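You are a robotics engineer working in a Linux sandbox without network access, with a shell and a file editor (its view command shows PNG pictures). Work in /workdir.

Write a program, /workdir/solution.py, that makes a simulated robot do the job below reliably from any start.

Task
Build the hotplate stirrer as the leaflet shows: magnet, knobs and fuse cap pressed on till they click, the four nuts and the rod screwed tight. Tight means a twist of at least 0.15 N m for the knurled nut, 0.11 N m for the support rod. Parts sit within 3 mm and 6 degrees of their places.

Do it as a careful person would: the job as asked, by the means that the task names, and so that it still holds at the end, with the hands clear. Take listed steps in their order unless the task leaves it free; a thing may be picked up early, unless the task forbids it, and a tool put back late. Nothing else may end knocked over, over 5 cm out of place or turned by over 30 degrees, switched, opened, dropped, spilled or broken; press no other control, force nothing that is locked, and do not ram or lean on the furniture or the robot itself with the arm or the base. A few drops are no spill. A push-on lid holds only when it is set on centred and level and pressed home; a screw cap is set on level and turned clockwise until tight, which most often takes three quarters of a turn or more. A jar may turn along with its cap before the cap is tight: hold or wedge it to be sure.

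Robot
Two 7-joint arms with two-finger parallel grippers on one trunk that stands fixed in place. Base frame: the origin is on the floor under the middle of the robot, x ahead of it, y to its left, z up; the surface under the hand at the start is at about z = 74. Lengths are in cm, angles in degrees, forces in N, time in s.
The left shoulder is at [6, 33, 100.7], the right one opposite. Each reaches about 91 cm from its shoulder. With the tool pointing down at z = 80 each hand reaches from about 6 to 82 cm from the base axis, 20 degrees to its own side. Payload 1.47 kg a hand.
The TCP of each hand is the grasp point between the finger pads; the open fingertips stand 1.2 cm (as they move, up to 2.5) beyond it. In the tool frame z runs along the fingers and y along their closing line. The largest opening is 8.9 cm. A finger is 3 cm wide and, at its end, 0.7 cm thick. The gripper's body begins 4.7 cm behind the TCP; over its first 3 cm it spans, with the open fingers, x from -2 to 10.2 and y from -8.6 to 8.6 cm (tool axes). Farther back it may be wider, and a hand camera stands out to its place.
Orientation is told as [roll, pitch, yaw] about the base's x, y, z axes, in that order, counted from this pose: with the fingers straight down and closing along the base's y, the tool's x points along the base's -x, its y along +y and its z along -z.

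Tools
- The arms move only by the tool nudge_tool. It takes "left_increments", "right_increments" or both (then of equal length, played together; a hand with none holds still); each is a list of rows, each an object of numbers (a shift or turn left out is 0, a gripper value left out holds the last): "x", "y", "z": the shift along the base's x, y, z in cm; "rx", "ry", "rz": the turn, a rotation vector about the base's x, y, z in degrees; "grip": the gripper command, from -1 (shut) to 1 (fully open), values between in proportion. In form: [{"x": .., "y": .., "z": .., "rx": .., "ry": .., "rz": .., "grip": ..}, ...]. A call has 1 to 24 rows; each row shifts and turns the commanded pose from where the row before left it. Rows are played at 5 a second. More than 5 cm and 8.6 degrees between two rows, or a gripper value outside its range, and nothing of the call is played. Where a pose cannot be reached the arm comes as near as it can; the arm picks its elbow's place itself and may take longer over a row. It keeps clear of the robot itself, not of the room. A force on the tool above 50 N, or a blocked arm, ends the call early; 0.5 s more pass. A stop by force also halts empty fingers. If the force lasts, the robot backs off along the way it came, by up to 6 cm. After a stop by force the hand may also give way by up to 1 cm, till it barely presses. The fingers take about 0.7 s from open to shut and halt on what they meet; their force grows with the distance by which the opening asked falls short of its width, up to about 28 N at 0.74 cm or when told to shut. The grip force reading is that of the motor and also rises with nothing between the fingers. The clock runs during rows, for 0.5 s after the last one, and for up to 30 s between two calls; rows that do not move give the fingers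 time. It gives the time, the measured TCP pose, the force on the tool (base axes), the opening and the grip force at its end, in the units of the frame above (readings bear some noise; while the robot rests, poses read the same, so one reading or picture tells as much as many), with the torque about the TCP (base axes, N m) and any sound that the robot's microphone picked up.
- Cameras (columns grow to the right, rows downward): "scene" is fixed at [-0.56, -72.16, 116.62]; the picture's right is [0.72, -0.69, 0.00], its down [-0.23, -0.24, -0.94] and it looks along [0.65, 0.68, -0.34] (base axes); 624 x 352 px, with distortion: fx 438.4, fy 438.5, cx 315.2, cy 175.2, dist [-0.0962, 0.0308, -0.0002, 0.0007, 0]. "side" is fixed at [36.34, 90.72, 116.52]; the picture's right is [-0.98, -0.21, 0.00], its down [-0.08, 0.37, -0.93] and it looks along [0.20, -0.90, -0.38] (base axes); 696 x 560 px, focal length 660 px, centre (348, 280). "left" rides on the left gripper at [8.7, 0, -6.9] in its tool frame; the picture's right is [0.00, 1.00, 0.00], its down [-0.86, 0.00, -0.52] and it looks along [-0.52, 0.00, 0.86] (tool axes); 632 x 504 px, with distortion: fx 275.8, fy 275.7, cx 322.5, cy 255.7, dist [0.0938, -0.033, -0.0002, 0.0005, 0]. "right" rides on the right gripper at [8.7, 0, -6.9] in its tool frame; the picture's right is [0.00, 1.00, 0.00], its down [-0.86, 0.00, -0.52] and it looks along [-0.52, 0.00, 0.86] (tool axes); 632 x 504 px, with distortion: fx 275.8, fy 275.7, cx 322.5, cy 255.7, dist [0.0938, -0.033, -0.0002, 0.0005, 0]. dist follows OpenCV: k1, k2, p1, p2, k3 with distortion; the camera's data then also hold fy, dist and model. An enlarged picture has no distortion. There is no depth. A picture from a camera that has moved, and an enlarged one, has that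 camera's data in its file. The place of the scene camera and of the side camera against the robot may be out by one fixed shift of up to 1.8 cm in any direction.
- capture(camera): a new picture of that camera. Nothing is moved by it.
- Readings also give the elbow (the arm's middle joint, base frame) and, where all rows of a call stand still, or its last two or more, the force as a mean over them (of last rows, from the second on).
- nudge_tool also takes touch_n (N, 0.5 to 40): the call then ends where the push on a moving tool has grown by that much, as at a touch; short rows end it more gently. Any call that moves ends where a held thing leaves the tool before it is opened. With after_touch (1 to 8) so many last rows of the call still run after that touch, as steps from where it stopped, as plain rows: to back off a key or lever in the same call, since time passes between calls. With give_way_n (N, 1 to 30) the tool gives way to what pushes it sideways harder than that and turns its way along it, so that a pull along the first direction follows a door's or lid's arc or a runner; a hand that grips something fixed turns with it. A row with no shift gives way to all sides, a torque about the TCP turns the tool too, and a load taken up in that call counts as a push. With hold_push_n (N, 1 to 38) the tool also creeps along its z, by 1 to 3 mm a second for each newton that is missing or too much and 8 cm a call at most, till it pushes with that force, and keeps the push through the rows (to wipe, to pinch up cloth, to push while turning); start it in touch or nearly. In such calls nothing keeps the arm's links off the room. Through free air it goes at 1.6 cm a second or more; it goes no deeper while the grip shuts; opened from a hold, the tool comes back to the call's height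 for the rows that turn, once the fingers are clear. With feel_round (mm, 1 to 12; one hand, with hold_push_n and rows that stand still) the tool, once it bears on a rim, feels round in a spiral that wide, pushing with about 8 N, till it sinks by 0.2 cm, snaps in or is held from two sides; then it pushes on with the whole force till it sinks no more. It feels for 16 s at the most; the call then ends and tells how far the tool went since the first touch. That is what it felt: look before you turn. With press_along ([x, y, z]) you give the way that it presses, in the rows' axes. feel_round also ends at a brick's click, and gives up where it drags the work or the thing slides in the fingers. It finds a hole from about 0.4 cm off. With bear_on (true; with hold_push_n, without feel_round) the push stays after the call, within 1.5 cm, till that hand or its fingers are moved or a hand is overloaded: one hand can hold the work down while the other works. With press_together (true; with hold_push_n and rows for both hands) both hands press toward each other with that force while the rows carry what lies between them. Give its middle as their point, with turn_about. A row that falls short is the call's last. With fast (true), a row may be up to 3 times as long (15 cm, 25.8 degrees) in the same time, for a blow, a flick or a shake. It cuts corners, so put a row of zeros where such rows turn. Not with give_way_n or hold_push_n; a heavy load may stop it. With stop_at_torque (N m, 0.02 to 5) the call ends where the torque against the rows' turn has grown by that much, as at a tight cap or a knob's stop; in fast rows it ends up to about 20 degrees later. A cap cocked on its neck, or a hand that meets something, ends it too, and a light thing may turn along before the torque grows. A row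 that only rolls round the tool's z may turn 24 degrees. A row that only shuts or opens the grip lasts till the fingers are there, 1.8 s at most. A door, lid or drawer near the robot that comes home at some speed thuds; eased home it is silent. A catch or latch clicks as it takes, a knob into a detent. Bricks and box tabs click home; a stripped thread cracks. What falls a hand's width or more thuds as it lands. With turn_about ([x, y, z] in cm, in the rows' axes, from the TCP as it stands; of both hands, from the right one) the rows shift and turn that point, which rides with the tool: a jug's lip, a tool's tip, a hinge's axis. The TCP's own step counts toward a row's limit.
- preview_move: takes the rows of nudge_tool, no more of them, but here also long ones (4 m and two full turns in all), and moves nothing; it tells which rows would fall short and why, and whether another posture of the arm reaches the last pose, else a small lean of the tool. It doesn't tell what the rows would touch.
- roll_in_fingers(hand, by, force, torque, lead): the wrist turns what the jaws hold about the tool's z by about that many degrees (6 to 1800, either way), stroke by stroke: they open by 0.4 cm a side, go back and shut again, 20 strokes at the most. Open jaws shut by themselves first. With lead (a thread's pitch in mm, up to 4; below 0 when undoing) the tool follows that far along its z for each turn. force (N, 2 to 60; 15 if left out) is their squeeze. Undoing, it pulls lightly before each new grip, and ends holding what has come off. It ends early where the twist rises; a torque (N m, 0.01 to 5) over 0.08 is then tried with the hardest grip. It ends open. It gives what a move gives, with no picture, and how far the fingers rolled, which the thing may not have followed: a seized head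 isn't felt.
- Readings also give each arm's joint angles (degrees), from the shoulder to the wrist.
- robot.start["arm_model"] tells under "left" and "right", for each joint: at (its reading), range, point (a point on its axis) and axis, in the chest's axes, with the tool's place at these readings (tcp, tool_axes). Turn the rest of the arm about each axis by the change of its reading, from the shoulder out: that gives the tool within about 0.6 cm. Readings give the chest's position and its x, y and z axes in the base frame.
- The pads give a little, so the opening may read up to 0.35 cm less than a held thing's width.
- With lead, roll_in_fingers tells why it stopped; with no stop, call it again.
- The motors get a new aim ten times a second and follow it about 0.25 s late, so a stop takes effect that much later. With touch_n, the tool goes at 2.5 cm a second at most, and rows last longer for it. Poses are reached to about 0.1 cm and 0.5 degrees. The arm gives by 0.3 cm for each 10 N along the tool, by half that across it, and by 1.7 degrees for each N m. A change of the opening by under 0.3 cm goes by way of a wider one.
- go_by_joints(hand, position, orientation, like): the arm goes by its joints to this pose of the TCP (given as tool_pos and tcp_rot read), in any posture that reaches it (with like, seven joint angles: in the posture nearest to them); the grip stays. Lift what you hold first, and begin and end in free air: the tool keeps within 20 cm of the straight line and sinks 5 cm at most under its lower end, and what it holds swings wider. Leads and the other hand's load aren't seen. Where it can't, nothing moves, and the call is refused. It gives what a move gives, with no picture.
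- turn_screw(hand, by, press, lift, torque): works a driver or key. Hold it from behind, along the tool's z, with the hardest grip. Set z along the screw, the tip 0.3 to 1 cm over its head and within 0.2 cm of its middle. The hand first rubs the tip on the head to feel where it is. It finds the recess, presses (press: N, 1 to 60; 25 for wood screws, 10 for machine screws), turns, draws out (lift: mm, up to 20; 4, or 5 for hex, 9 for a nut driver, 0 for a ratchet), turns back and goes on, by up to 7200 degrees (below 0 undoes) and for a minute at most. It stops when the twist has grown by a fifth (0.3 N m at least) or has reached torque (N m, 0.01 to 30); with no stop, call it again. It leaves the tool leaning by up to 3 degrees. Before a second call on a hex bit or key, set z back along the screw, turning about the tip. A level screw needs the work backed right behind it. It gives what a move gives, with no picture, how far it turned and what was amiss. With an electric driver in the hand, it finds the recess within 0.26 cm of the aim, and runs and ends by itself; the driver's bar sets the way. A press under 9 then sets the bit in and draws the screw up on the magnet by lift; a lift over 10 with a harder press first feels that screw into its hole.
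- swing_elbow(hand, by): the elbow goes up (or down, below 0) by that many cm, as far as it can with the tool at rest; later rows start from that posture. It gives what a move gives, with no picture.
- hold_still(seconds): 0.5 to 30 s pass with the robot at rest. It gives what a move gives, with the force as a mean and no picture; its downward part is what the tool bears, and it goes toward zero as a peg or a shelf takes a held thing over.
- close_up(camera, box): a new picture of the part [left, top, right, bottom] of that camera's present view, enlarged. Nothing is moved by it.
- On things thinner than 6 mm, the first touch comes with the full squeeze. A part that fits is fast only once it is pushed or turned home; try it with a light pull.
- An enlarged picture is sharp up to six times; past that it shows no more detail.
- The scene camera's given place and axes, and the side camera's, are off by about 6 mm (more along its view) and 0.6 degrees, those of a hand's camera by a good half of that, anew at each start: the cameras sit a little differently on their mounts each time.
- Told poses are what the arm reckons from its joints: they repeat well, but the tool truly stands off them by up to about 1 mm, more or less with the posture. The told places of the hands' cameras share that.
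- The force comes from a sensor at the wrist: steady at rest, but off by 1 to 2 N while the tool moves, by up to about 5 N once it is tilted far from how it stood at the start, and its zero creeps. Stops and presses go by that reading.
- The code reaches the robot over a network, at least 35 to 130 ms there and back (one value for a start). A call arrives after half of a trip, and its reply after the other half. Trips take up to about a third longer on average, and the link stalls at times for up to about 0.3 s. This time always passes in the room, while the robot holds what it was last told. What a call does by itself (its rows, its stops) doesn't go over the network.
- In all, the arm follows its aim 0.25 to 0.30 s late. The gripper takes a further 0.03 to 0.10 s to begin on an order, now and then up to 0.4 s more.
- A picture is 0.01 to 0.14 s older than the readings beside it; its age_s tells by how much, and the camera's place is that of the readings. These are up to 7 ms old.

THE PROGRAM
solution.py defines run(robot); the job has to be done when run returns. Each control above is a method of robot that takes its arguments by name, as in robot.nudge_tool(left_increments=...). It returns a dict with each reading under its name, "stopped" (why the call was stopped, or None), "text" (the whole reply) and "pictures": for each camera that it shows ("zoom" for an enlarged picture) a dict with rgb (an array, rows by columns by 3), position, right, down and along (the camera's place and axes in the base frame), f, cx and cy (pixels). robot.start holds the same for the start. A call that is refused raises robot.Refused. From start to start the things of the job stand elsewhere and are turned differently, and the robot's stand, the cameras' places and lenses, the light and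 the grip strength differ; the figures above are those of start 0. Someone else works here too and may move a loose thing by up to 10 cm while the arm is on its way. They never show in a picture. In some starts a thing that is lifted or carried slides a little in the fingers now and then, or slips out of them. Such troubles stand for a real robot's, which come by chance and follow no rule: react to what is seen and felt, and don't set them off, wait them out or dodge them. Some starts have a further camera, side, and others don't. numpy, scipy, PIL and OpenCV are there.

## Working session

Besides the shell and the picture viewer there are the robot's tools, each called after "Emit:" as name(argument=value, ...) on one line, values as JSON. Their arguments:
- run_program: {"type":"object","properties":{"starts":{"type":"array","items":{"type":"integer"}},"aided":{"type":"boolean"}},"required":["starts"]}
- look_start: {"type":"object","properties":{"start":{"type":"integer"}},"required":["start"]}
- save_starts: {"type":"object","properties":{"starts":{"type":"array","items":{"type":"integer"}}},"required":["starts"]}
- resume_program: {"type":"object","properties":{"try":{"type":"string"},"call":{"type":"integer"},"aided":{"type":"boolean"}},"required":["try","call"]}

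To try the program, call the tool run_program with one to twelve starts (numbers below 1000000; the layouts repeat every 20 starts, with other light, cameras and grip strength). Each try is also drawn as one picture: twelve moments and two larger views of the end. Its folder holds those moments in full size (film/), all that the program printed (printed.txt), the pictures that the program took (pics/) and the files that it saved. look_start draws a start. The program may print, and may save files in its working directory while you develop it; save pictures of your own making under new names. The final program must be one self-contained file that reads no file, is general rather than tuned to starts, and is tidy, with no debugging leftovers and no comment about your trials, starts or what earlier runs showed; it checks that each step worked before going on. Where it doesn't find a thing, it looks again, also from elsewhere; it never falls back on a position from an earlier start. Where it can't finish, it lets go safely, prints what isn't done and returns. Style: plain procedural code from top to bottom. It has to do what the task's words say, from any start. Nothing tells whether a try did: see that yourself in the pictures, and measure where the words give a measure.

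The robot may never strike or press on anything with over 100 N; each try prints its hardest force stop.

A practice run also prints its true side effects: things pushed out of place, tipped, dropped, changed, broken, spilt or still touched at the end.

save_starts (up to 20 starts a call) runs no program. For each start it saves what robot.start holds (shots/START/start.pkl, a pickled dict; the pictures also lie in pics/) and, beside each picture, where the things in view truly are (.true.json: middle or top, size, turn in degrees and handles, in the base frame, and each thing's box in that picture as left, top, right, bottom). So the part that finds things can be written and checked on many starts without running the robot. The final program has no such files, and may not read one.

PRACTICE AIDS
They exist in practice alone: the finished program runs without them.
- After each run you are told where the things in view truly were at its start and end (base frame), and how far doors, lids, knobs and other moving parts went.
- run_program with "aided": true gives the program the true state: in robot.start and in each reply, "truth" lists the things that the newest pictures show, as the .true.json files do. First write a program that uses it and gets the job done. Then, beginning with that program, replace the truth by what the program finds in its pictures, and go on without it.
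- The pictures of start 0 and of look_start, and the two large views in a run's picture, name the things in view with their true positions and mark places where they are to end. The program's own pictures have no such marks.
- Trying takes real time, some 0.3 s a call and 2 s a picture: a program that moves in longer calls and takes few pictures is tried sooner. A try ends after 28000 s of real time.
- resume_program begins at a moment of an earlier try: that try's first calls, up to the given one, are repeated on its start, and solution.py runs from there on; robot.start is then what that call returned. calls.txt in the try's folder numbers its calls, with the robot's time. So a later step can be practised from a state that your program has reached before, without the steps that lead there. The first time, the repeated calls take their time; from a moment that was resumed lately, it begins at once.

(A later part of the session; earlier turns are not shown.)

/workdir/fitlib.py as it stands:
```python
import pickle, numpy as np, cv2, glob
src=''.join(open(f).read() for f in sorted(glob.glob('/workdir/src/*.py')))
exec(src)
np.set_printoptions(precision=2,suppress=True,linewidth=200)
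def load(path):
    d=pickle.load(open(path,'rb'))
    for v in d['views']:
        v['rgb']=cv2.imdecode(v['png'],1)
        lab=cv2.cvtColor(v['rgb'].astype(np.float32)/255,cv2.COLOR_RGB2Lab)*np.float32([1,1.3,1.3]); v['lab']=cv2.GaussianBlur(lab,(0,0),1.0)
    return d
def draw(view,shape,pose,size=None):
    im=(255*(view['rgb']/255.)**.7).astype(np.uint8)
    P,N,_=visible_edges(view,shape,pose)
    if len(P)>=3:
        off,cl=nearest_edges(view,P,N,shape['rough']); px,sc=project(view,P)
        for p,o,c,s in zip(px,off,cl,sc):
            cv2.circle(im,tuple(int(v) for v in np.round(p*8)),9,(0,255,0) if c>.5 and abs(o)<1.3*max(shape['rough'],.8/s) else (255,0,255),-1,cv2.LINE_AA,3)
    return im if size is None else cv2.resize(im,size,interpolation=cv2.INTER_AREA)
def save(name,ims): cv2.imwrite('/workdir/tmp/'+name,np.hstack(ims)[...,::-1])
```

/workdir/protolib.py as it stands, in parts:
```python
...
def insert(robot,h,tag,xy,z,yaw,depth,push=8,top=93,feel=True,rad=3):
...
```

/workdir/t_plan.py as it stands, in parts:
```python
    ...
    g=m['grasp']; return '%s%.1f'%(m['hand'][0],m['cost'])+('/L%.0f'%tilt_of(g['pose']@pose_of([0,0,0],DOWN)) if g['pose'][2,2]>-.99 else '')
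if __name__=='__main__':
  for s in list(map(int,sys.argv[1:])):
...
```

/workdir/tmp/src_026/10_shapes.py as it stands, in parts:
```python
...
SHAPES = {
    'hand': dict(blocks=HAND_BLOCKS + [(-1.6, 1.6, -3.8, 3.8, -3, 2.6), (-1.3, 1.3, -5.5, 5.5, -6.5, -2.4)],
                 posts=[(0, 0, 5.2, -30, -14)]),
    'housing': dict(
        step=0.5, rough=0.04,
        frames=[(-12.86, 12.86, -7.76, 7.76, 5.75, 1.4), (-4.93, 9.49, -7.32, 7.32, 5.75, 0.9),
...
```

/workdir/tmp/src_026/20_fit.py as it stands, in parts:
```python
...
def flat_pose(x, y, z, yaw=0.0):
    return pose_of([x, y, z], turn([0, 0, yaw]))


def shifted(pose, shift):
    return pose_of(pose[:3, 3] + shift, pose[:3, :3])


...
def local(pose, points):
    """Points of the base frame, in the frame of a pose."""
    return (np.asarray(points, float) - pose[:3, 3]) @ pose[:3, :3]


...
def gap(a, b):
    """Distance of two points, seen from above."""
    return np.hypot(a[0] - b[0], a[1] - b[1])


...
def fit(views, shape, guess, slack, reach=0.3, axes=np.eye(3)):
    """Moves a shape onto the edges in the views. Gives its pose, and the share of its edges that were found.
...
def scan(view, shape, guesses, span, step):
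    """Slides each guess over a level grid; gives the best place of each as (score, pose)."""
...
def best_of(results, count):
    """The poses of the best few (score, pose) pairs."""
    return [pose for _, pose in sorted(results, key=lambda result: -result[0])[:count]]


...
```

```bash
cd /workdir && cat dev_shim.py | head -150; ls runs/026_start164 | head -30; cat tmp/t_end.py
```

```text
# ======== development shim (not part of the final program)
import time as _time, pickle as _pickle, os as _os, sys as _sys
np.set_printoptions(precision=2, suppress=True, linewidth=220)
_T0 = _time.time(); _D = dict(calls=0, t=0.0, n=0, log=open('trace.txt', 'w'), truth={})
_NAME = {'housing':'hotplate housing','top':'white top plate','board':'circuit board','panel':'control panel','motor':'stirrer motor','magnet':'ring magnet','red knob':'red knob','blue knob':'blue knob','cap':'fuse cap','spacer':'ceramic spacer','shield':'heat shield','heater':'heater plate','fuse':'fuse'}
def _log(*a):
    print('[%d %.0f %.0f]' % (_D['calls'], _D['t'], _time.time() - _T0), *a, file=_D['log'], flush=True)
class _Robot:
    def __init__(self, robot): self.r = robot; self.start = robot.start; self.Refused = robot.Refused
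    def __getattr__(self, name):
        def call(**kw):
            try: reply = getattr(self.r, name)(**kw)
            except self.r.Refused as e:
                _log('REFUSED', name, e); raise
            if reply.get('time_s', 0) > CAP: raise KeyError('robot time cap')
            _D['calls'] += 1; _D['t'] = reply.get('time_s', _D['t'])
            if 'truth' in reply: _D['truth'] = reply['truth']
            extra = [l[:170] for l in reply['text'].split('\n') if not l.startswith(('left', 'right', 'time', 'chest', 'stopped', 'stops so'))]
            if name != 'close_up':
                hs = [h for h in ('left', 'right') if h + '_increments' in kw or kw.get('hand') == h]
                n = len(kw.get(hs[0] + '_increments', [])) if hs else 0
                opts = {k: (np.round(v, 1).tolist() if isinstance(v, list) else v) for k, v in kw.items() if not k.endswith('increments') and k not in ('press_along', 'like')}
                _log('   .', name[:5], n, opts or '', *['%s %s %s F%s T%s w%.2f/%.0f q%s' % (h[0], reply[h + '_tool_pos'], reply[h + '_tcp_rot'], reply.get(h + '_mean force', reply[h + '_ft_force']), reply[h + '_torque'], reply[h + '_width'], reply[h + '_finger_force'], [round(q) for q in reply[h + '_joint angles']]) for h in hs], (reply['stopped'] or '')[:90], extra or '')
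            return reply
        return call
def _pp(kind, pose):
    return '%s yaw %.1f tilt %.1f' % (middle_of(kind, pose), heading(pose[:3, 0]), tilt_of(pose))
def _kind(shape): return next((k for k, s in SHAPES.items() if s is shape), None)
def _draw(view, shape, pose):
    im = (255 * (view['rgb'] / 255.) ** .7).astype(np.uint8)
    P, N, _ = visible_edges(view, shape, pose)
    if len(P) >= 3:
        off, cl = nearest_edges(view, P, N, shape['rough']); px, sc = project(view, P)
        for p, o, c, s in zip(px, off, cl, sc):
            cv2.circle(im, tuple(int(v) for v in np.round(p * 8)), 11, (0, 255, 0) if c > .5 and abs(o) < 1.3 * max(shape['rough'], .8 / s) else (255, 0, 255), -1, cv2.LINE_AA, 3)
    return cv2.resize(im, (474, 378), interpolation=cv2.INTER_AREA)
def _report(tag, views, kind, guess, pose, support, extra=None):
    _D['n'] += 1
    tr = [t for t in _D['truth'] if t['name'] == _NAME.get(kind)]
    tr = min(tr, key=lambda t: gap(t['centre'], middle_of(kind, pose))) if tr else None
    _log(tag, '#%d' % _D['n'], kind, _pp(kind, pose), 'support %.2f' % support, 'moved', middle_of(kind, pose) - guess, ('TRUE %s %.0f T%.0f' % (tr['centre'], wrapped(tr['yaw'] + 90), tr['tilt'])) if tr else '')
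    _os.makedirs('fits', exist_ok=True)
    cv2.imwrite('fits/%03d_%s_%s.jpg' % (_D['n'], tag, kind.replace(' ', '')), np.hstack([_draw(v, SHAPES[kind], pose) for v in views])[..., ::-1])
    slim = [dict({k: v[k] for k in ('camera', 'f', 'centre', 'hidden_by', 'tool')}, png=cv2.imencode('.jpg', v['rgb'], [cv2.IMWRITE_JPEG_QUALITY, 96])[1]) for v in views]
    _pickle.dump(dict(tag=tag, kind=kind, views=slim, guess=guess, pose=pose, support=support, truth=tr, extra=extra), open('fits/%03d.pkl' % _D['n'], 'wb'))
_fit, _measure = fit, measure
def fit(views, shape, guess, slack, reach=0.3, axes=np.eye(3)):
    pose, support = _fit(views, shape, guess, slack, reach, axes); who = _sys._getframe(1).f_code.co_name
    if who in ('check_hold', 'seen_home', 'lower_plate'):
        _report(who, views, _kind(shape), middle_of(_kind(shape), guess), pose, support, (guess, slack, reach, axes))
    return pose, support
_best_fit = best_fit
def best_fit(views, shape, guesses, slack, reach):
    pose, support = _best_fit(views, shape, guesses, slack, reach)
    if _sys._getframe(1).f_code.co_name == 'track_housing':
        _report('track_housing', views, 'housing', middle_of('housing', guesses[0]), pose, support, (guesses[0], slack, reach, np.eye(3)))
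    return pose, support
def measure(views, kind, middle, span):
    pose, support = _measure(views, kind, middle, span)
    if _sys._getframe(1).f_code.co_name == 'inspect': _report('inspect', views, kind, middle, pose, support)
    return pose, support
def _wrap(name, after=None):
    inner = globals()[name]
    def outer(job, *a, **k):
        t0 = _time.process_time()
        if not after: _log(name, *[x['kind'] if isinstance(x, dict) and 'kind' in x else x for x in a if isinstance(x, (str, tuple)) or (isinstance(x, dict) and 'kind' in x)])
        try: out = inner(job, *a, **k)
        except Exception as e:
            if name in ('build_in', 'set_housing', 'recover'): _log('TROUBLE in', name, repr(e))
            raise
        if after: _log(name, after(job, out, *a), 'cpu %.1f' % (_time.process_time() - t0))
        return out
    globals()[name] = outer
for _n in ('pick', 'lift', 'put_in', 'set_down', 'let_go', 'screw_down', 'press_home', 'recover', 'build_in', 'set_housing', 'carry_top', 'ease', 'set_aside', 'tighten_nut', 'tighten_rod'): _wrap(_n)
_wrap('plan', lambda job, m, *a: m and '%s cost %.1f lean %.0f drop %.2f take %s w%.0f put %s w%.0f' % (m['hand'], m['cost'], 180 - tilt_of(m['grasp']['pose']), m['grasp']['drop'], m['take'][:3, 3], winding(job, m['hand'], m['take']), m['put'][:3, 3], winding(job, m['hand'], m['put'])))
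_wrap('survey', lambda job, out: ' '.join('%s(%.0f,%.0f)' % (t['kind'], *t['pose'][:2, 3]) for t in job['things'] if 'seat' not in t) + ' calibrated %s' % job['calibrated'])
_wrap('housing_place', lambda job, out: out[:2, 3] - things_of(job, 'housing')[0]['pose'][:2, 3])
_wrap('helping_pose', lambda job, out, *a: '%s z%s x%s' % (out[:3, 3], out[:3, 2], out[:3, 0]))
_wrap('free_windings', lambda job, out, *a: out)
_wrap('plate_way', lambda job, out, *a: ' '.join('%s %s z%s x%s' % (h, o[:3, 3], o[:3, 2], o[:3, 0]) for h, o in out[1].items()))
_persevere, _new_job, _run = persevere, new_job, run
def persevere(job, step):
    _pickle.dump({k: v for k, v in job.items() if k != 'robot'}, open('job_%03d_%s.pkl' % (_D['calls'], step[0].replace(' ', '')), 'wb'))
    _persevere(job, step)
    _log('DONE', step[0])
def new_job(robot):
    if not RESUME: return _new_job(robot)
    job = _pickle.load(open(RESUME, 'rb')); job['robot'] = robot; note(job, robot.start); return job
def run(robot):
    global STEPS
    STEPS = pick_steps(robot, STEPS)
    try: _run(_Robot(robot))
    finally: print('robot time %.0f, real %.0f, cpu %.0f, calls %d, MB %d' % (_D['t'], _time.time() - _T0, _time.process_time(), _D['calls'], __import__('resource').getrusage(0).ru_maxrss / 1024))
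calls.txt
film
film.png
fits
job_000_fuse.pkl
job_067_board.pkl
job_090_motor.pkl
job_116_cap.pkl
job_141_panel.pkl
job_165_magnet.pkl
job_185_redknob.pkl
job_211_blueknob.pkl
job_253_shield.pkl
job_279_spacer.pkl
job_304_spacer.pkl
job_331_spacer.pkl
job_357_spacer.pkl
job_399_heater.pkl
job_424_nut.pkl
job_496_nut.pkl
job_562_nut.pkl
job_664_nut.pkl
job_732_top.pkl
job_770_rod.pkl
pics
printed.txt
solution.py
trace.txt
import sys,time; sys.path.insert(0,'/workdir')
from fitlib import *
job=pickle.load(open(glob.glob('runs/025_start147/job_167_*')[0],'rb'))
for kind in ('spacer','cap','nut','red knob'):
  t=min([t for t in things_of(job,kind) if 'seat' not in t],key=lambda t:-t['pose'][0,3]); old=t['pose']
  for x,y in ((83.4,-32.2),(88,-25)):
    o=[]
    for h in (0,30,60,90,120,150):
        t['pose']=centred(kind,np.array([x,y,74+BOUNDS[kind][1]]),turn([0,0,h])@turn([0,90,0])); t0=time.time()
        places=free_places(job,t,['right'],[])
        lying = [(cost, centred(kind, carry(pose, [0, 0, BOUNDS[kind][1]]), pose[:3, :3] @ turn([0, 90, 0]))) for cost, pose in places]
        m=plan(job,t,grasps_of(kind,55,.55),places)
        if m: o.append('up%.1f'%m['cost'])
        else:
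            m=plan(job,t,end_grasps(kind),[(cost, like) for cost, pose in lying[::2] for like in like_poses(kind, pose)])
            o.append('END%.1f/%.0f(%.0fs)'%(m['cost'],180-tilt_of(m['take']),time.time()-t0) if m else 'NONE')
    print(kind,x,y,*o)
  t['pose']=old
```

```bash
cd /workdir && tail -5 runs/026_start164/printed.txt | cut -c1-600; for d in runs/026_*; do echo $d; grep -E "inspect #[0-9]+ (top|heater)|lower_plate" $d/trace.txt | tail -4 | cut -c1-200; grep -E "track_housing" $d/trace.txt | tail -1 | cut -c1-200; done
```

```text
setback: the left arm met something
setback: the rod does not get tight
setback: the right arm did not get to [46.  8. 94.]
setback: the rod does not get tight
robot time 1769, real 5249, cpu 140, calls 1027, MB 212
runs/026_start161
[737 1361 3658] inspect #85 top [68.85 27.32 77.3 ] yaw 0.8 tilt 0.0 support 0.89 moved [ 0.03  0.02 -0.  ] TRUE [68.9, 27.2, 77.4] 1 T0
[741 1368 3672] inspect #86 heater [52.96  6.83 82.61] yaw 86.6 tilt 0.0 support 0.81 moved [-0.1   0.12 -0.09] TRUE [53.0, 6.7, 82.7] -3 T0
[755 1405 3757] lower_plate #87 top [53.19  6.81 85.65] yaw -1.2 tilt 1.5 support 0.92 moved [0.29 0.03 0.13] TRUE [53.2, 6.8, 85.6] -1 T2
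[770 1438 3913] inspect #88 top [52.75  6.87 82.5 ] yaw 86.4 tilt 0.0 support 0.98 moved [-0.32  0.16 -0.1 ] TRUE [52.8, 6.8, 82.6] -4 T0
[786 1461 3964] track_housing #91 housing [50.88  6.99 78.65] yaw -3.1 tilt 0.0 support 0.87 moved [-0.08  0.18  0.  ] TRUE [50.9, 6.9, 78.7] -3 T0
runs/026_start164
[737 1259 3570] inspect #82 top [55.01 16.56 77.35] yaw 0.8 tilt 0.0 support 0.95 moved [0.04 0.01 0.06] TRUE [55.0, 16.5, 77.4] 1 T0
[741 1265 3584] inspect #83 heater [45.08 -3.68 82.64] yaw 0.1 tilt 0.0 support 0.78 moved [ 0.17 -0.1  -0.06] TRUE [45.0, -3.7, 82.7] 0 T0
[755 1298 3658] lower_plate #84 top [45.12 -3.58 85.4 ] yaw 2.2 tilt 2.9 support 0.62 moved [ 0.13  0.13 -0.12] TRUE [45.1, -3.8, 85.6] 1 T2
[770 1330 3812] inspect #85 top [45.24 -3.85 82.6 ] yaw 0.1 tilt 0.0 support 1.00 moved [ 0.33 -0.28  0.  ] TRUE [45.2, -3.9, 82.6] 0 T0
[794 1363 3898] track_housing #89 housing [42.61 -3.59 78.65] yaw -0.0 tilt 0.0 support 0.80 moved [-0.19 -0.03 -0.  ] TRUE [42.8, -3.6, 78.7] 0 T0
runs/026_start165
[782 1485 3942] inspect #87 top [65.11 22.71 77.34] yaw 1.2 tilt 0.0 support 1.00 moved [ 0.04 -0.05  0.03] TRUE [65.2, 22.7, 77.4] 1 T0
[786 1491 3957] inspect #88 heater [51.73  2.54 82.67] yaw 4.9 tilt 0.0 support 0.79 moved [-0.03 -0.3  -0.03] TRUE [51.8, 2.6, 82.7] 5 T0
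[801 1529 4034] lower_plate #89 top [51.96  2.3  85.47] yaw 7.4 tilt 0.9 support 0.86 moved [ 0.31 -0.21 -0.09] TRUE [52.0, 2.1, 85.5] 7 T1
[816 1562 4181] inspect #90 top [51.91  2.4  82.57] yaw 4.9 tilt 0.0 support 1.00 moved [ 0.16 -0.45 -0.03] TRUE [52.0, 2.4, 82.6] 5 T0
[836 1591 4243] track_housing #93 housing [49.58  2.46 78.65] yaw 5.0 tilt 0.0 support 0.86 moved [-0.07 -0.19  0.  ] TRUE [49.7, 2.5, 78.7] 5 T0
runs/026_start166
[727 1337 3578] inspect #86 top [70.28 28.28 77.39] yaw 1.6 tilt 0.0 support 1.00 moved [0.03 0.05 0.2 ] TRUE [70.3, 28.3, 77.4] 2 T0
[731 1343 3593] inspect #87 heater [53.21  6.46 82.68] yaw 88.2 tilt 0.0 support 0.83 moved [ 0.05 -0.19 -0.02] TRUE [53.2, 6.5, 82.7] -2 T0
[749 1383 3676] lower_plate #88 top [53.43  6.57 85.6 ] yaw -0.1 tilt 1.4 support 0.79 moved [0.22 0.11 0.06] TRUE [53.5, 6.6, 85.5] 0 T2
[764 1416 3838] inspect #89 top [53.01  6.57 82.6 ] yaw 88.2 tilt 0.0 support 0.99 moved [-0.14 -0.08  0.  ] TRUE [53.1, 6.6, 82.6] -2 T0
[779 1439 3890] track_housing #92 housing [51.    6.59 78.65] yaw -2.0 tilt 0.0 support 0.82 moved [-0.05 -0.12  0.  ] TRUE [51.0, 6.6, 78.7] -2 T0
runs/026_start171
[690 1281 3767] inspect #79 top [58.55 26.63 77.39] yaw 0.1 tilt 0.0 support 1.00 moved [ 0.08  0.06 -0.02] TRUE [58.5, 26.5, 77.4] 0 T0
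[694 1287 3782] inspect #80 heater [46.18  6.83 82.71] yaw 4.4 tilt 0.0 support 0.81 moved [0.06 0.16 0.01] TRUE [46.1, 6.7, 82.7] -86 T0
[709 1323 3868] lower_plate #81 top [46.17  6.87 85.13] yaw 6.6 tilt 4.5 support 0.83 moved [ 0.07  0.08 -0.35] TRUE [46.3, 6.8, 85.5] 7 T2
[724 1356 4016] inspect #82 top [46.33  7.01 82.61] yaw 4.4 tilt 0.0 support 1.00 moved [0.2  0.34 0.01] TRUE [46.3, 6.9, 82.6] 4 T0
[744 1384 4076] track_housing #85 housing [44.1   6.76 78.65] yaw 4.3 tilt 0.0 support 0.84 moved [0.08 0.25 0.  ] TRUE [44.1, 6.6, 78.7] 4 T0
runs/026_start172
[838 1494 4175] inspect #86 top [53.51 16.61 77.37] yaw 0.1 tilt 0.0 support 1.00 moved [0.09 0.15 0.01] TRUE [53.5, 16.5, 77.4] 0 T0
[842 1500 4187] inspect #87 heater [43.38 -3.61 82.69] yaw 1.1 tilt 0.0 support 0.80 moved [-0.03  0.13 -0.01] TRUE [43.4, -3.7, 82.7] -89 T0
[856 1534 4259] lower_plate #88 top [43.44 -3.79 85.5 ] yaw 3.1 tilt 2.1 support 0.75 moved [ 0.16 -0.12 -0.05] TRUE [43.4, -3.8, 85.6] 2 T1
[871 1566 4404] inspect #89 top [43.32 -3.44 82.56] yaw 1.7 tilt 0.0 support 0.88 moved [-0.09  0.3  -0.04] TRUE [43.3, -3.6, 82.6] 2 T0
[901 1628 4676] track_housing #96 housing [41.27 -3.36 78.65] yaw 1.0 tilt 0.0 support 0.76 moved [ 0.04  0.13 -0.  ] TRUE [41.4, -3.5, 78.7] 1 T0
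runs/026_start174
[755 1327 3685] lower_plate #85 top [51.6  -3.66 85.47] yaw 1.7 tilt 1.0 support 0.83 moved [ 0.18 -0.04 -0.06] TRUE [51.7, -3.7, 85.5] 2 T1
[771 1354 3823] inspect #86 top [51.73 -3.39 82.63] yaw 90.2 tilt 0.0 support 0.99 moved [-0.22  0.53 -1.04] TRUE [51.7, -3.5, 82.6] 0 T0
[782 1374 3884] lower_plate #87 top [51.59 -3.7  85.06] yaw -0.0 tilt 2.9 support 0.75 moved [-0.1  -0.06 -0.24] TRUE [51.7, -3.8, 85.3] 0 T1
[797 1406 4016] inspect #88 top [51.45 -3.55 82.58] yaw 0.0 tilt 0.0 support 0.94 moved [-0.05  0.11 -0.02] TRUE [51.5, -3.7, 82.6] 0 T0
[817 1434 4074] track_housing #91 housing [49.21 -3.56 78.65] yaw 0.7 tilt 0.0 support 0.82 moved [-0.18  0.1   0.  ] TRUE [49.3, -3.6, 78.7] 0 T0
runs/026_start175
[958 1696 5182] inspect #88 top [68.34 21.9  77.29] yaw 0.9 tilt 1.7 support 0.97 moved [ 0.13 -0.01  0.06] TRUE [68.3, 21.9, 77.4] 1 T0
[962 1702 5195] inspect #89 heater [53.    2.26 82.59] yaw 88.8 tilt 0.0 support 0.81 moved [-0.17 -0.06 -0.11] TRUE [53.0, 2.3, 82.7] -1 T0
[975 1735 5262] lower_plate #90 top [53.2   2.22 85.61] yaw -0.1 tilt 2.0 support 0.76 moved [0.26 0.03 0.07] TRUE [53.2, 2.2, 85.6] 0 T2
[990 1767 5404] inspect #91 top [52.86  2.29 82.54] yaw -1.2 tilt 0.0 support 0.84 moved [-0.3  -0.03 -0.06] TRUE [52.9, 2.3, 82.6] -1 T0
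[1004 1790 5453] track_housing #94 housing [50.93  2.41 78.65] yaw -1.3 tilt 0.0 support 0.82 moved [-0.13  0.05  0.  ] TRUE [51.0, 2.3, 78.7] -1 T0
runs/026_start176
[759 1372 3884] inspect #81 top [68.5  21.4  77.41] yaw -0.1 tilt 0.0 support 0.97 moved [-0.09  0.03  0.06] TRUE [68.5, 21.5, 77.4] 0 T0
[763 1378 3898] inspect #82 heater [53.62  0.9  82.75] yaw 2.5 tilt 0.0 support 0.79 moved [-0.03 -0.11  0.05] TRUE [53.6, 1.1, 82.7] 2 T0
[779 1414 3973] lower_plate #83 top [53.8   1.02 85.62] yaw 3.6 tilt 0.5 support 0.69 moved [0.27 0.1  0.11] TRUE [53.8, 1.1, 85.5] 5 T1
[794 1446 4119] inspect #84 top [53.52  0.73 82.67] yaw 2.4 tilt 0.0 support 1.00 moved [-0.12 -0.28  0.07] TRUE [53.6, 0.9, 82.6] 2 T0
[814 1472 4174] track_housing #87 housing [51.43  0.93 78.65] yaw 2.4 tilt 0.0 support 0.81 moved [-0.1  0.   0. ] TRUE [51.4, 1.0, 78.7] 3 T0
runs/026_start177
[168 357 726] track_housing #17 housing [46.04 -7.95 78.65] yaw -2.9 tilt 0.0 support 0.85 moved [ 0.   -0.09 -0.  ] TRUE [46.1, -8.1, 78.7] -3 T0
runs/026_start178
[688 1235 3339] inspect #80 top [66.47 20.91 77.34] yaw -0.9 tilt 0.0 support 1.00 moved [ 0.14 -0.    0.05] TRUE [66.5, 20.9, 77.4] -1 T0
[692 1242 3353] inspect #81 heater [53.08  0.95 82.65] yaw 4.4 tilt 0.0 support 0.76 moved [-0.04  0.1  -0.05] TRUE [53.1, 0.9, 82.7] 4 T0
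[704 1276 3424] lower_plate #82 top [53.25  0.89 85.54] yaw 7.0 tilt 1.5 support 0.87 moved [ 0.26 -0.01  0.01] TRUE [53.3, 0.9, 85.6] 7 T1
[719 1309 3575] inspect #83 top [53.19  1.09 82.57] yaw 4.2 tilt 0.0 support 0.85 moved [ 0.06  0.24 -0.03] TRUE [53.3, 1.0, 82.6] 4 T0
[733 1332 3630] track_housing #86 housing [50.94  0.92 78.65] yaw 4.6 tilt 0.0 support 0.78 moved [-0.08  0.24  0.  ] TRUE [51.0, 0.8, 78.7] 4 T0
runs/026_start179
[533 944 1949] inspect #71 heater [70.41 38.41 76.91] yaw 87.7 tilt 0.0 support 0.66 moved [0.13 0.25 0.01] TRUE [70.4, 38.3, 76.9] -2 T0
[938 1715 5327] track_housing #94 housing [52.18  1.25 78.65] yaw -4.0 tilt 0.0 support 0.93 moved [-0.    0.07  0.  ] TRUE [52.1, 1.2, 78.7] -4 T0
```

```bash
cd /workdir && cat fitlib.py && cat > tmp/t_lid.py <<'E'
import sys,re; sys.path.insert(0,'/workdir')
from fitlib import *
np.set_printoptions(precision=2,suppress=True,sign=' ')
ims=[]
for d in sorted(glob.glob('runs/02[456]_*')):
    fs=sorted(glob.glob(d+'/fits/*_inspect_top.jpg'))
    if not fs: continue
    n=fs[-1].split('/')[-1][:3]; r=load(d+'/fits/'+n+'.pkl')
    if r['pose'][2,3]<81 or r['support']<.7: continue
    views=r['views']
    H=[h for h in views[0]['hidden_by'] if h[0].get('rough')==0.04 and h[0].get('step')==0.5][0][1]
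    tr=[l for l in open(d+'/trace.txt') if 'track_housing #' in l][-1]
    m=re.search(r'yaw (\S+) tilt.*TRUE \[(\S+), (\S+), ',tr)
    Ht=flat_pose(float(m[2]),float(m[3]),74,float(m[1]))
    true=local(Ht,r['truth']['centre'])[:2]-[2.11,0]
    out=[]
    for vs in ([views[0]],[views[1]],views):
        lid,s1=fit(vs,SHAPES['top'],shifted(r['pose'],[0,0,81.45-r['pose'][2,3]]),[.3,.3,.001,.001,.001,1.5],.2)
        vv=[dict(v,hidden_by=[h for h in v['hidden_by'] if not(h[0].get('rough')==0.04 and h[0].get('step')==0.5)]+[(SHAPES['top'],lid)]) for v in vs]
        h,s2=fit(vv,SHAPES['housing'],H,[.3,.3,.001,.001,.001,1.5],.3)
        out.append('%s %.2f %.2f'%(local(h,lid[:3,3])[:2]-[2.11,0]-true,s1,s2))
    print(d[5:],'true',true,'old err',local(H,r['pose'][:3,3])[:2]-[2.11,0]-true,'|',' | '.join(out))
    if '026_start16' in d: ims.append(np.hstack([draw(v,SHAPES['housing'],h) for v in vv]))
cv2.imwrite('tmp/lid.png',np.vstack(ims[:2])[...,::-1])
E
python3 tmp/t_lid.py
```

```text
import pickle, numpy as np, cv2, glob
src=''.join(open(f).read() for f in sorted(glob.glob('/workdir/src/*.py')))
exec(src)
np.set_printoptions(precision=2,suppress=True,linewidth=200)
def load(path):
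    d=pickle.load(open(path,'rb'))
    for v in d['views']:
        v['rgb']=cv2.imdecode(v['png'],1)
        lab=cv2.cvtColor(v['rgb'].astype(np.float32)/255,cv2.COLOR_RGB2Lab)*np.float32([1,1.3,1.3]); v['lab']=cv2.GaussianBlur(lab,(0,0),1.0)
    return d
def draw(view,shape,pose,size=None):
    im=(255*(view['rgb']/255.)**.7).astype(np.uint8)
    P,N,_=visible_edges(view,shape,pose)
    if len(P)>=3:
        off,cl=nearest_edges(view,P,N,shape['rough']); px,sc=project(view,P)
        for p,o,c,s in zip(px,off,cl,sc):
            cv2.circle(im,tuple(int(v) for v in np.round(p*8)),9,(0,255,0) if c>.5 and abs(o)<1.3*max(shape['rough'],.8/s) else (255,0,255),-1,cv2.LINE_AA,3)
    return im if size is None else cv2.resize(im,size,interpolation=cv2.INTER_AREA)
def save(name,ims): cv2.imwrite('/workdir/tmp/'+name,np.hstack(ims)[...,::-1])
024_start120 true [-0.11 -0.38] old err [ 0.28  0.04] | [ 0.2   0.12] 0.60 0.61 | [ 0.03  0.1 ] 0.54 0.67 | [ 0.08  0.06] 0.53 0.42
024_start122 true [-0.01  0.05] old err [ 0.07 -0.16] | [ 0.13 -0.12] 1.00 0.65 | [-0.03 -0.03] 1.00 0.81 | [ 0.01 -0.07] 1.00 0.48
024_start128 true [-0.02 -0.16] old err [ 0.16  0.02] | [ 0.11  0.1 ] 0.89 0.44 | [-0.11  0.06] 0.98 0.94 | [ 0.03  0.07] 0.77 0.70
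025_start140 true [-0.02 -0.73] old err [-0.12  0.11] | [-0.11  0.04] 0.64 0.60 | [-0.    0.13] 0.65 0.76 | [-0.11  0.11] 0.52 0.68
025_start142 true [-0.06 -1.21] old err [-0.08  0.09] | [-0.16  0.04] 0.51 0.72 | [-0.1   0.19] 0.50 0.67 | [-0.12  0.09] 0.58 0.60
025_start146 true [-0.09 -0.63] old err [-0.09  0.15] | [-0.11  0.03] 0.55 0.62 | [-0.03  0.14] 0.53 0.74 | [-0.12  0.12] 0.41 0.58
025_start147 true [-0.02 -0.46] old err [-0.01  0.26] | [ 0.19  0.  ] 0.50 0.82 | [ 0.09  0.02] 0.43 0.77 | [ 0.09 -0.  ] 0.33 0.79
025_start156 true [ 0.07 -0.67] old err [-0.12  0.06] | [-0.11 -0.05] 0.50 0.80 | [-0.18 -0.07] 0.50 0.75 | [-0.13 -0.06] 0.50 0.77
025_start157 true [-0.08 -0.35] old err [-0.04  0.07] | [-0.08  0.09] 0.93 0.52 | [-0.06  0.11] 0.66 0.73 | [-0.16  0.11] 0.79 0.58
026_start161 true [-0.21  0.  ] old err [-0.12  0.14] | [ 0.03 -0.01] 0.80 0.93 | [-0.07  0.04] 0.99 0.67 | [ 0.09  0.04] 0.88 0.62
026_start164 true [ 0.29 -0.3 ] old err [ 0.04  0.02] | [-0.06  0.06] 1.00 0.95 | [-0.04  0.03] 1.00 0.92 | [-0.05 -0.01] 1.00 0.72
026_start165 true [ 0.17 -0.3 ] old err [-0.05 -0.16] | [ 0.14 -0.2 ] 1.00 0.52 | [ 0.01  0.04] 1.00 0.90 | [ 0.01  0.02] 1.00 0.73
026_start166 true [-0.01  0.07] old err [-0.13 -0.15] | [-0.12 -0.03] 1.00 0.94 | [-0.02 -0.15] 0.99 0.50 | [-0.12 -0.05] 0.99 0.80
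026_start171 true [ 0.11  0.13] old err [ 0.12  0.19] | [-0.01  0.05] 0.99 0.61 | [-0.04  0.  ] 1.00 0.82 | [-0.03  0.07] 1.00 0.70
026_start172 true [-0.21 -0.13] old err [ 0.13  0.43] | [ 0.04  0.31] 1.00 0.78 | [ 0.06  0.27] 1.00 0.84 | [ 0.05  0.35] 0.99 0.73
026_start174 true [ 0.09 -0.13] old err [-0.14  0.24] | [-0.13  0.02] 1.00 0.77 | [-0.08 -0.03] 1.00 0.90 | [-0.11  0.04] 0.94 0.63
026_start175 true [-0.21  0.04] old err [-0.09 -0.08] | [-0.03 -0.04] 0.99 0.83 | [-0.04 -0.04] 1.00 0.88 | [-0.03 -0.04] 0.85 0.64
026_start176 true [ 0.08 -0.19] old err [-0.22 -0.09] | [-0.13 -0.05] 0.80 0.91 | [-0.1 -0.1] 1.00 0.56 | [-0.14 -0.1 ] 0.94 0.76
026_start178 true [ 0.2   0.01] old err [-0.12  0.22] | [-0.12  0.07] 1.00 0.78 | [-0.07  0.07] 1.00 0.90 | [-0.1   0.09] 0.89 0.68
```

```bash
cd /workdir && cat tmp/t_nutface.py; grep -E "TROUBLE" runs/026_*/trace.txt | cut -c10-170; echo; grep -hE "inspect #[0-9]+ (spacer|cap)" runs/026_*/trace.txt | awk '{ if ($0 ~ /support 0\.[0-7]/) print }' | cut -c1-170 | head -40
```

```text
import sys; sys.path.insert(0,'/workdir')
from fitlib import *
out=[]
for f in sorted(glob.glob('runs/02[456]_*/fits/*inspect_nut.jpg')):
    d=load(f[:f.index('_inspect')]+'.pkl')
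    if d['support']<0.5: continue
    pose=d['pose']; views=d['views']; kind='nut'; height=1.0
    ends=[pose,end_for_end(kind,pose)]
    eyes=[(local(end,v['camera'][:3,3])-[0,0,height],v,i) for v in views for i,end in enumerate(ends)]
    eye,view,index=max(eyes,key=lambda e:e[0][2]/np.linalg.norm(e[0]))
    res=[]
    for v in views:
        circles=[[s*direction(w)+[0,0,height] for w in range(0,360,15)] for s in (0.55,0.7,0.85)]
        L=sample(v['lab'],project(v,carry(ends[index],circles))[0])[...,0]
        lo,hi=np.percentile(L,[10,90])
        circles=[[s*direction(w)+[0,0,height] for w in range(0,360,15)] for s in (0.38,0.52)]
        M=sample(v['lab'],project(v,carry(ends[index],circles))[0])[...,0]
        res.append(((hi-lo)/hi, np.median(np.abs(M[0]-M[1]))/hi))
    out.append((f[5:-16],tilt_of(pose),d['support'],eye[2]/np.linalg.norm(eye),*np.ravel(res)))
out.sort(key=lambda o:o[4]+o[6])
for o in out[:26]: print(o[0],np.round(o[1:],3))
print(len(out))
print('ring contrast top')
out.sort(key=lambda o:-o[5]-o[7])
for o in out[:16]: print(o[0],np.round(o[1:],3))
print([ (o[0],round(o[1])) for o in out if o[1]>5])
start161/trace.txt:[216 434 858] TROUBLE in build_in RuntimeError('the fingers missed the magnet')
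start164/trace.txt:[775 1337 3831] TROUBLE in build_in RuntimeError('the left arm met something')
start164/trace.txt:[883 1538 4593] TROUBLE in build_in RuntimeError('the rod does not get tight')
start164/trace.txt:[918 1594 4732] TROUBLE in build_in RuntimeError('the right arm did not get to [46.  8. 94.]')
start164/trace.txt:[978 1694 5066] TROUBLE in build_in RuntimeError('the rod does not get tight')
start165/trace.txt:[32 87 210] TROUBLE in set_housing RuntimeError('the fingers missed the nut')
start165/trace.txt:[688 1267 3298] TROUBLE in build_in RuntimeError('the nut cannot be taken where it is')
start165/trace.txt:[694 1298 3358] TROUBLE in build_in RuntimeError('the nut cannot be taken where it is')
start166/trace.txt:[215 401 791] TROUBLE in build_in RuntimeError('the panel is not in its seat')
start172/trace.txt:[286 528 1065] TROUBLE in build_in RuntimeError('the blue knob has left the fingers')
start172/trace.txt:[906 1649 4790] TROUBLE in build_in RuntimeError('the rod does not go into its seat')
start172/trace.txt:[985 1824 5088] TROUBLE in build_in LookupError('no rod was found')
start174/trace.txt:[765 1348 3805] TROUBLE in build_in RuntimeError('the top plate has left the hands')
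start175/trace.txt:[690 1222 3329] TROUBLE in build_in RuntimeError('the nut does not get tight')
start175/trace.txt:[926 1643 5036] TROUBLE in build_in RuntimeError('the nut does not get tight')
start176/trace.txt:[297 544 1090] TROUBLE in build_in RuntimeError('the shield has left the fingers')
start177/trace.txt:[184 384 789] TROUBLE in build_in RuntimeError('the cap cannot be taken where it is')
start177/trace.txt:[190 405 848] TROUBLE in build_in RuntimeError('the cap cannot be taken where it is')
start177/trace.txt:[198 448 911] TROUBLE in build_in RuntimeError('the cap cannot be taken where it is')
start177/trace.txt:[204 470 980] TROUBLE in build_in RuntimeError('the cap cannot be taken where it is')
start177/trace.txt:[210 507 1056] TROUBLE in build_in RuntimeError('the cap cannot be taken where it is')
start177/trace.txt:[240 622 1242] TROUBLE in build_in RuntimeError('the fingers missed the cap')
start177/trace.txt:[252 650 1284] TROUBLE in build_in RuntimeError('the fingers missed the cap')
start177/trace.txt:[267 672 1316] TROUBLE in build_in RuntimeError('the fingers missed the cap')
start177/trace.txt:[281 698 1354] TROUBLE in build_in RuntimeError('the fingers missed the cap')
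start177/trace.txt:[299 735 1408] TROUBLE in build_in RuntimeError('the fingers missed the cap')
start177/trace.txt:[314 761 1449] TROUBLE in build_in RuntimeError('the fingers missed the cap')
start179/trace.txt:[33 82 208] TROUBLE in set_housing RuntimeError('the fingers missed the spacer')
start179/trace.txt:[427 759 1510] TROUBLE in build_in RuntimeError('the spacer cannot be taken where it is')
start179/trace.txt:[433 767 1527] TROUBLE in build_in RuntimeError('the spacer cannot be taken where it is')
start179/trace.txt:[461 820 1643] TROUBLE in build_in RuntimeError('the spacer cannot be taken where it is')
start179/trace.txt:[467 834 1669] TROUBLE in build_in RuntimeError('the spacer cannot be taken where it is')
start179/trace.txt:[473 842 1683] TROUBLE in build_in RuntimeError('the spacer cannot be taken where it is')
start179/trace.txt:[479 850 1701] TROUBLE in build_in RuntimeError('the spacer cannot be taken where it is')
start179/trace.txt:[769 1374 3449] TROUBLE in build_in RuntimeError('the nut has left the fingers')
start179/trace.txt:[905 1636 5183] TROUBLE in build_in RuntimeError('the nut does not get tight')
start179/trace.txt:[1052 1954 6484] TROUBLE in build_in RuntimeError('the nut does not get tight')
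start179/trace.txt:[1165 2181 7350] TROUBLE in build_in RuntimeError('the nut does not get tight')
start179/trace.txt:[1274 2400 8159] TROUBLE in build_in RuntimeError('the nut does not get tight')
start179/trace.txt:[1371 2598 8813] TROUBLE in build_in KeyError('robot time cap')

[424 786 1538] inspect #60 spacer [ 77.1  -18.67  74.81] yaw 35.9 tilt 94.8 support 0.69 moved [ 0.41 -0.51 -0.99] TRUE [77.0, -18.6, 74.7] -179 T90
[429 782 1588] inspect #56 spacer [ 30.16 -28.2   80.2 ] yaw 165.2 tilt 48.8 support 0.07 moved [-2.07  1.32  4.4 ] TRUE [34.2, -37.3, 75.6] -34 T0
[389 702 1426] inspect #52 spacer [ 42.07 -10.13  74.74] yaw -77.8 tilt 90.3 support 0.78 moved [ 0.38 -0.18 -1.06] TRUE [42.0, -10.1, 74.7] 8 T90
[48 100 237] inspect #3 cap [ 34.82 -12.86  75.12] yaw 0.3 tilt 87.8 support 0.36 moved [-0.49 -1.12 -0.18] TRUE [40.9, -4.7, 75.0] -25 T0
[234 610 1224] inspect #25 cap [46.07 13.56 77.63] yaw -122.4 tilt 0.0 support 0.77 moved [ 0.07 -0.42  0.95] TRUE [37.9, -18.7, 1.0] 51 T180
[246 628 1256] inspect #26 cap [44.79 14.09 79.6 ] yaw -22.4 tilt 73.9 support 0.72 moved [-1.28  0.53  1.97] TRUE [37.9, -18.7, 1.0] 51 T180
[258 656 1298] inspect #27 cap [44.71 12.55 79.14] yaw 22.5 tilt 55.0 support 0.70 moved [-0.08 -1.54 -0.46] TRUE [37.9, -18.7, 1.0] 51 T180
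[273 679 1331] inspect #28 cap [43.63 12.16 80.74] yaw 31.6 tilt 54.8 support 0.70 moved [-1.08 -0.39  1.6 ] TRUE [37.9, -18.7, 1.0] 51 T180
[287 706 1371] inspect #29 cap [43.44 13.97 82.71] yaw 38.4 tilt 72.1 support 0.70 moved [-0.19  1.81  1.97] TRUE [37.9, -18.7, 1.0] 51 T180
[306 744 1425] inspect #30 cap [43.74 11.52 83.84] yaw -20.5 tilt 71.9 support 0.64 moved [ 0.3  -2.45  1.13] TRUE [37.9, -18.7, 1.0] 51 T180
[26 68 190] inspect #2 spacer [42.61 -8.68 74.85] yaw -0.0 tilt 0.0 support 0.72 moved [ 0.12 -0.02 -0.95] TRUE [42.6, -8.7, 75.0] -67 T0
[43 99 240] inspect #4 spacer [45.02  4.22 74.62] yaw 12.8 tilt 61.8 support 0.22 moved [ 2.4  -1.62 -0.38] TRUE [41.9, 11.2, 75.0] 130 T0
[335 597 1203] inspect #51 spacer [ 78.86 -15.79  74.92] yaw 120.7 tilt 0.0 support 0.79 moved [ 0.1  -0.04 -0.88] TRUE [78.8, -15.8, 75.0] 144 T0
[427 759 1509] inspect #59 spacer [84.58  2.79 75.72] yaw 95.3 tilt 80.3 support 0.65 moved [ 1.95  2.03 -0.08] TRUE [59.7, 5.7, 81.0] -159 T0
[433 767 1526] inspect #60 spacer [84.78  2.69 76.21] yaw 74.3 tilt 75.2 support 0.64 moved [ 0.21 -0.1   0.48] TRUE [59.7, 5.7, 81.0] -159 T0
[439 774 1546] inspect #61 spacer [83.67  4.46 77.14] yaw -56.6 tilt 82.8 support 0.50 moved [-1.11  1.77  0.94] TRUE [59.7, 5.7, 81.0] -159 T0
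[461 820 1637] inspect #62 spacer [ 86.23 -23.08  75.32] yaw -177.7 tilt 19.6 support 0.78 moved [ 2.06 -0.37 -0.48] TRUE [58.9, -4.3, 81.0] 83 T0
[467 834 1667] inspect #63 spacer [ 85.86 -23.04  75.3 ] yaw 62.5 tilt 34.5 support 0.71 moved [-0.37  0.04 -0.02] TRUE [58.9, -4.3, 81.0] 83 T0
[473 842 1683] inspect #64 spacer [ 86.34 -23.81  75.66] yaw 99.8 tilt 73.5 support 0.68 moved [ 0.48 -0.77  0.36] TRUE [58.9, -4.3, 81.0] 83 T0
[479 850 1701] inspect #65 spacer [ 86.07 -23.8   75.38] yaw 90.0 tilt 47.0 support 0.67 moved [-0.26  0.01 -0.28] TRUE [58.9, -4.3, 81.0] 83 T0
[485 858 1719] inspect #66 spacer [ 86.85 -22.74  75.33] yaw 35.8 tilt 65.1 support 0.00 moved [ 0.78  1.06 -0.05] TRUE [58.9, -4.3, 81.0] 83 T0
```

```bash
cd /workdir && cat > tmp/t_track.py <<'E'
import sys; sys.path.insert(0,'/workdir')
from fitlib import *
from multiprocessing import Pool
def one(f):
    d=load(f[:f.index('_track')]+'.pkl')
    if not d['truth']: return None
    view=d['views'][0]; prior=d['extra'][0]
    turned = [prior @ flat_pose(0, 0, 0, yaw) for yaw in np.arange(-4, 4.1, 0.5)]
    guesses = [prior] + best_of(scan(view, SHAPES['housing'], turned, 1.2, 0.12), 3)
    fits=[fit([view], SHAPES['housing'], g, [0.3, 0.3, 0.001, 0.001, 0.001, 1.5], 0.25) for g in guesses]
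    t=d['truth']['centre']
    return f[5:-26], gap(prior[:3,3],t), [(gap(p[:3,3],t),s,gap(p[:3,3],prior[:3,3])) for p,s in fits]
if __name__=='__main__':
    R=[r for r in Pool(6).map(one,sorted(glob.glob('runs/02[56]_*/fits/*track_housing_housing.jpg'))) if r]
    pickle.dump(R,open('tmp/track.pkl','wb'))
    for m in (0,.03,.06,.1,.15,.2):
        e=np.array([max([(s+m*(i==0),err) for i,(err,s,_) in enumerate(r[2])])[1] for r in R])
        print(m,len(e),e.mean().round(3),(e>.25).sum(),(e>.35).sum(),e.max().round(2))
    for r in R:
        if max(x[0] for x in r[2] if x[1]>max(y[1] for y in r[2])-.15)>.33: print(r[0],round(r[1],2),np.round(r[2],2).tolist())
E
nproc; time python3 tmp/t_track.py
```

```text
2
0 284 0.104 3 1 0.58
0.03 284 0.103 3 1 0.58
0.06 284 0.103 2 1 0.58
0.1 284 0.103 2 1 0.58
0.15 284 0.102 2 1 0.58
0.2 284 0.1 1 0 0.28
026_start166/fits/024 0.09 [[0.07, 0.71, 0.05], [0.66, 0.84, 0.59], [0.58, 0.88, 0.49], [0.58, 0.88, 0.49]]
real	1m34.926s
user	3m1.761s
sys	0m1.994s
```

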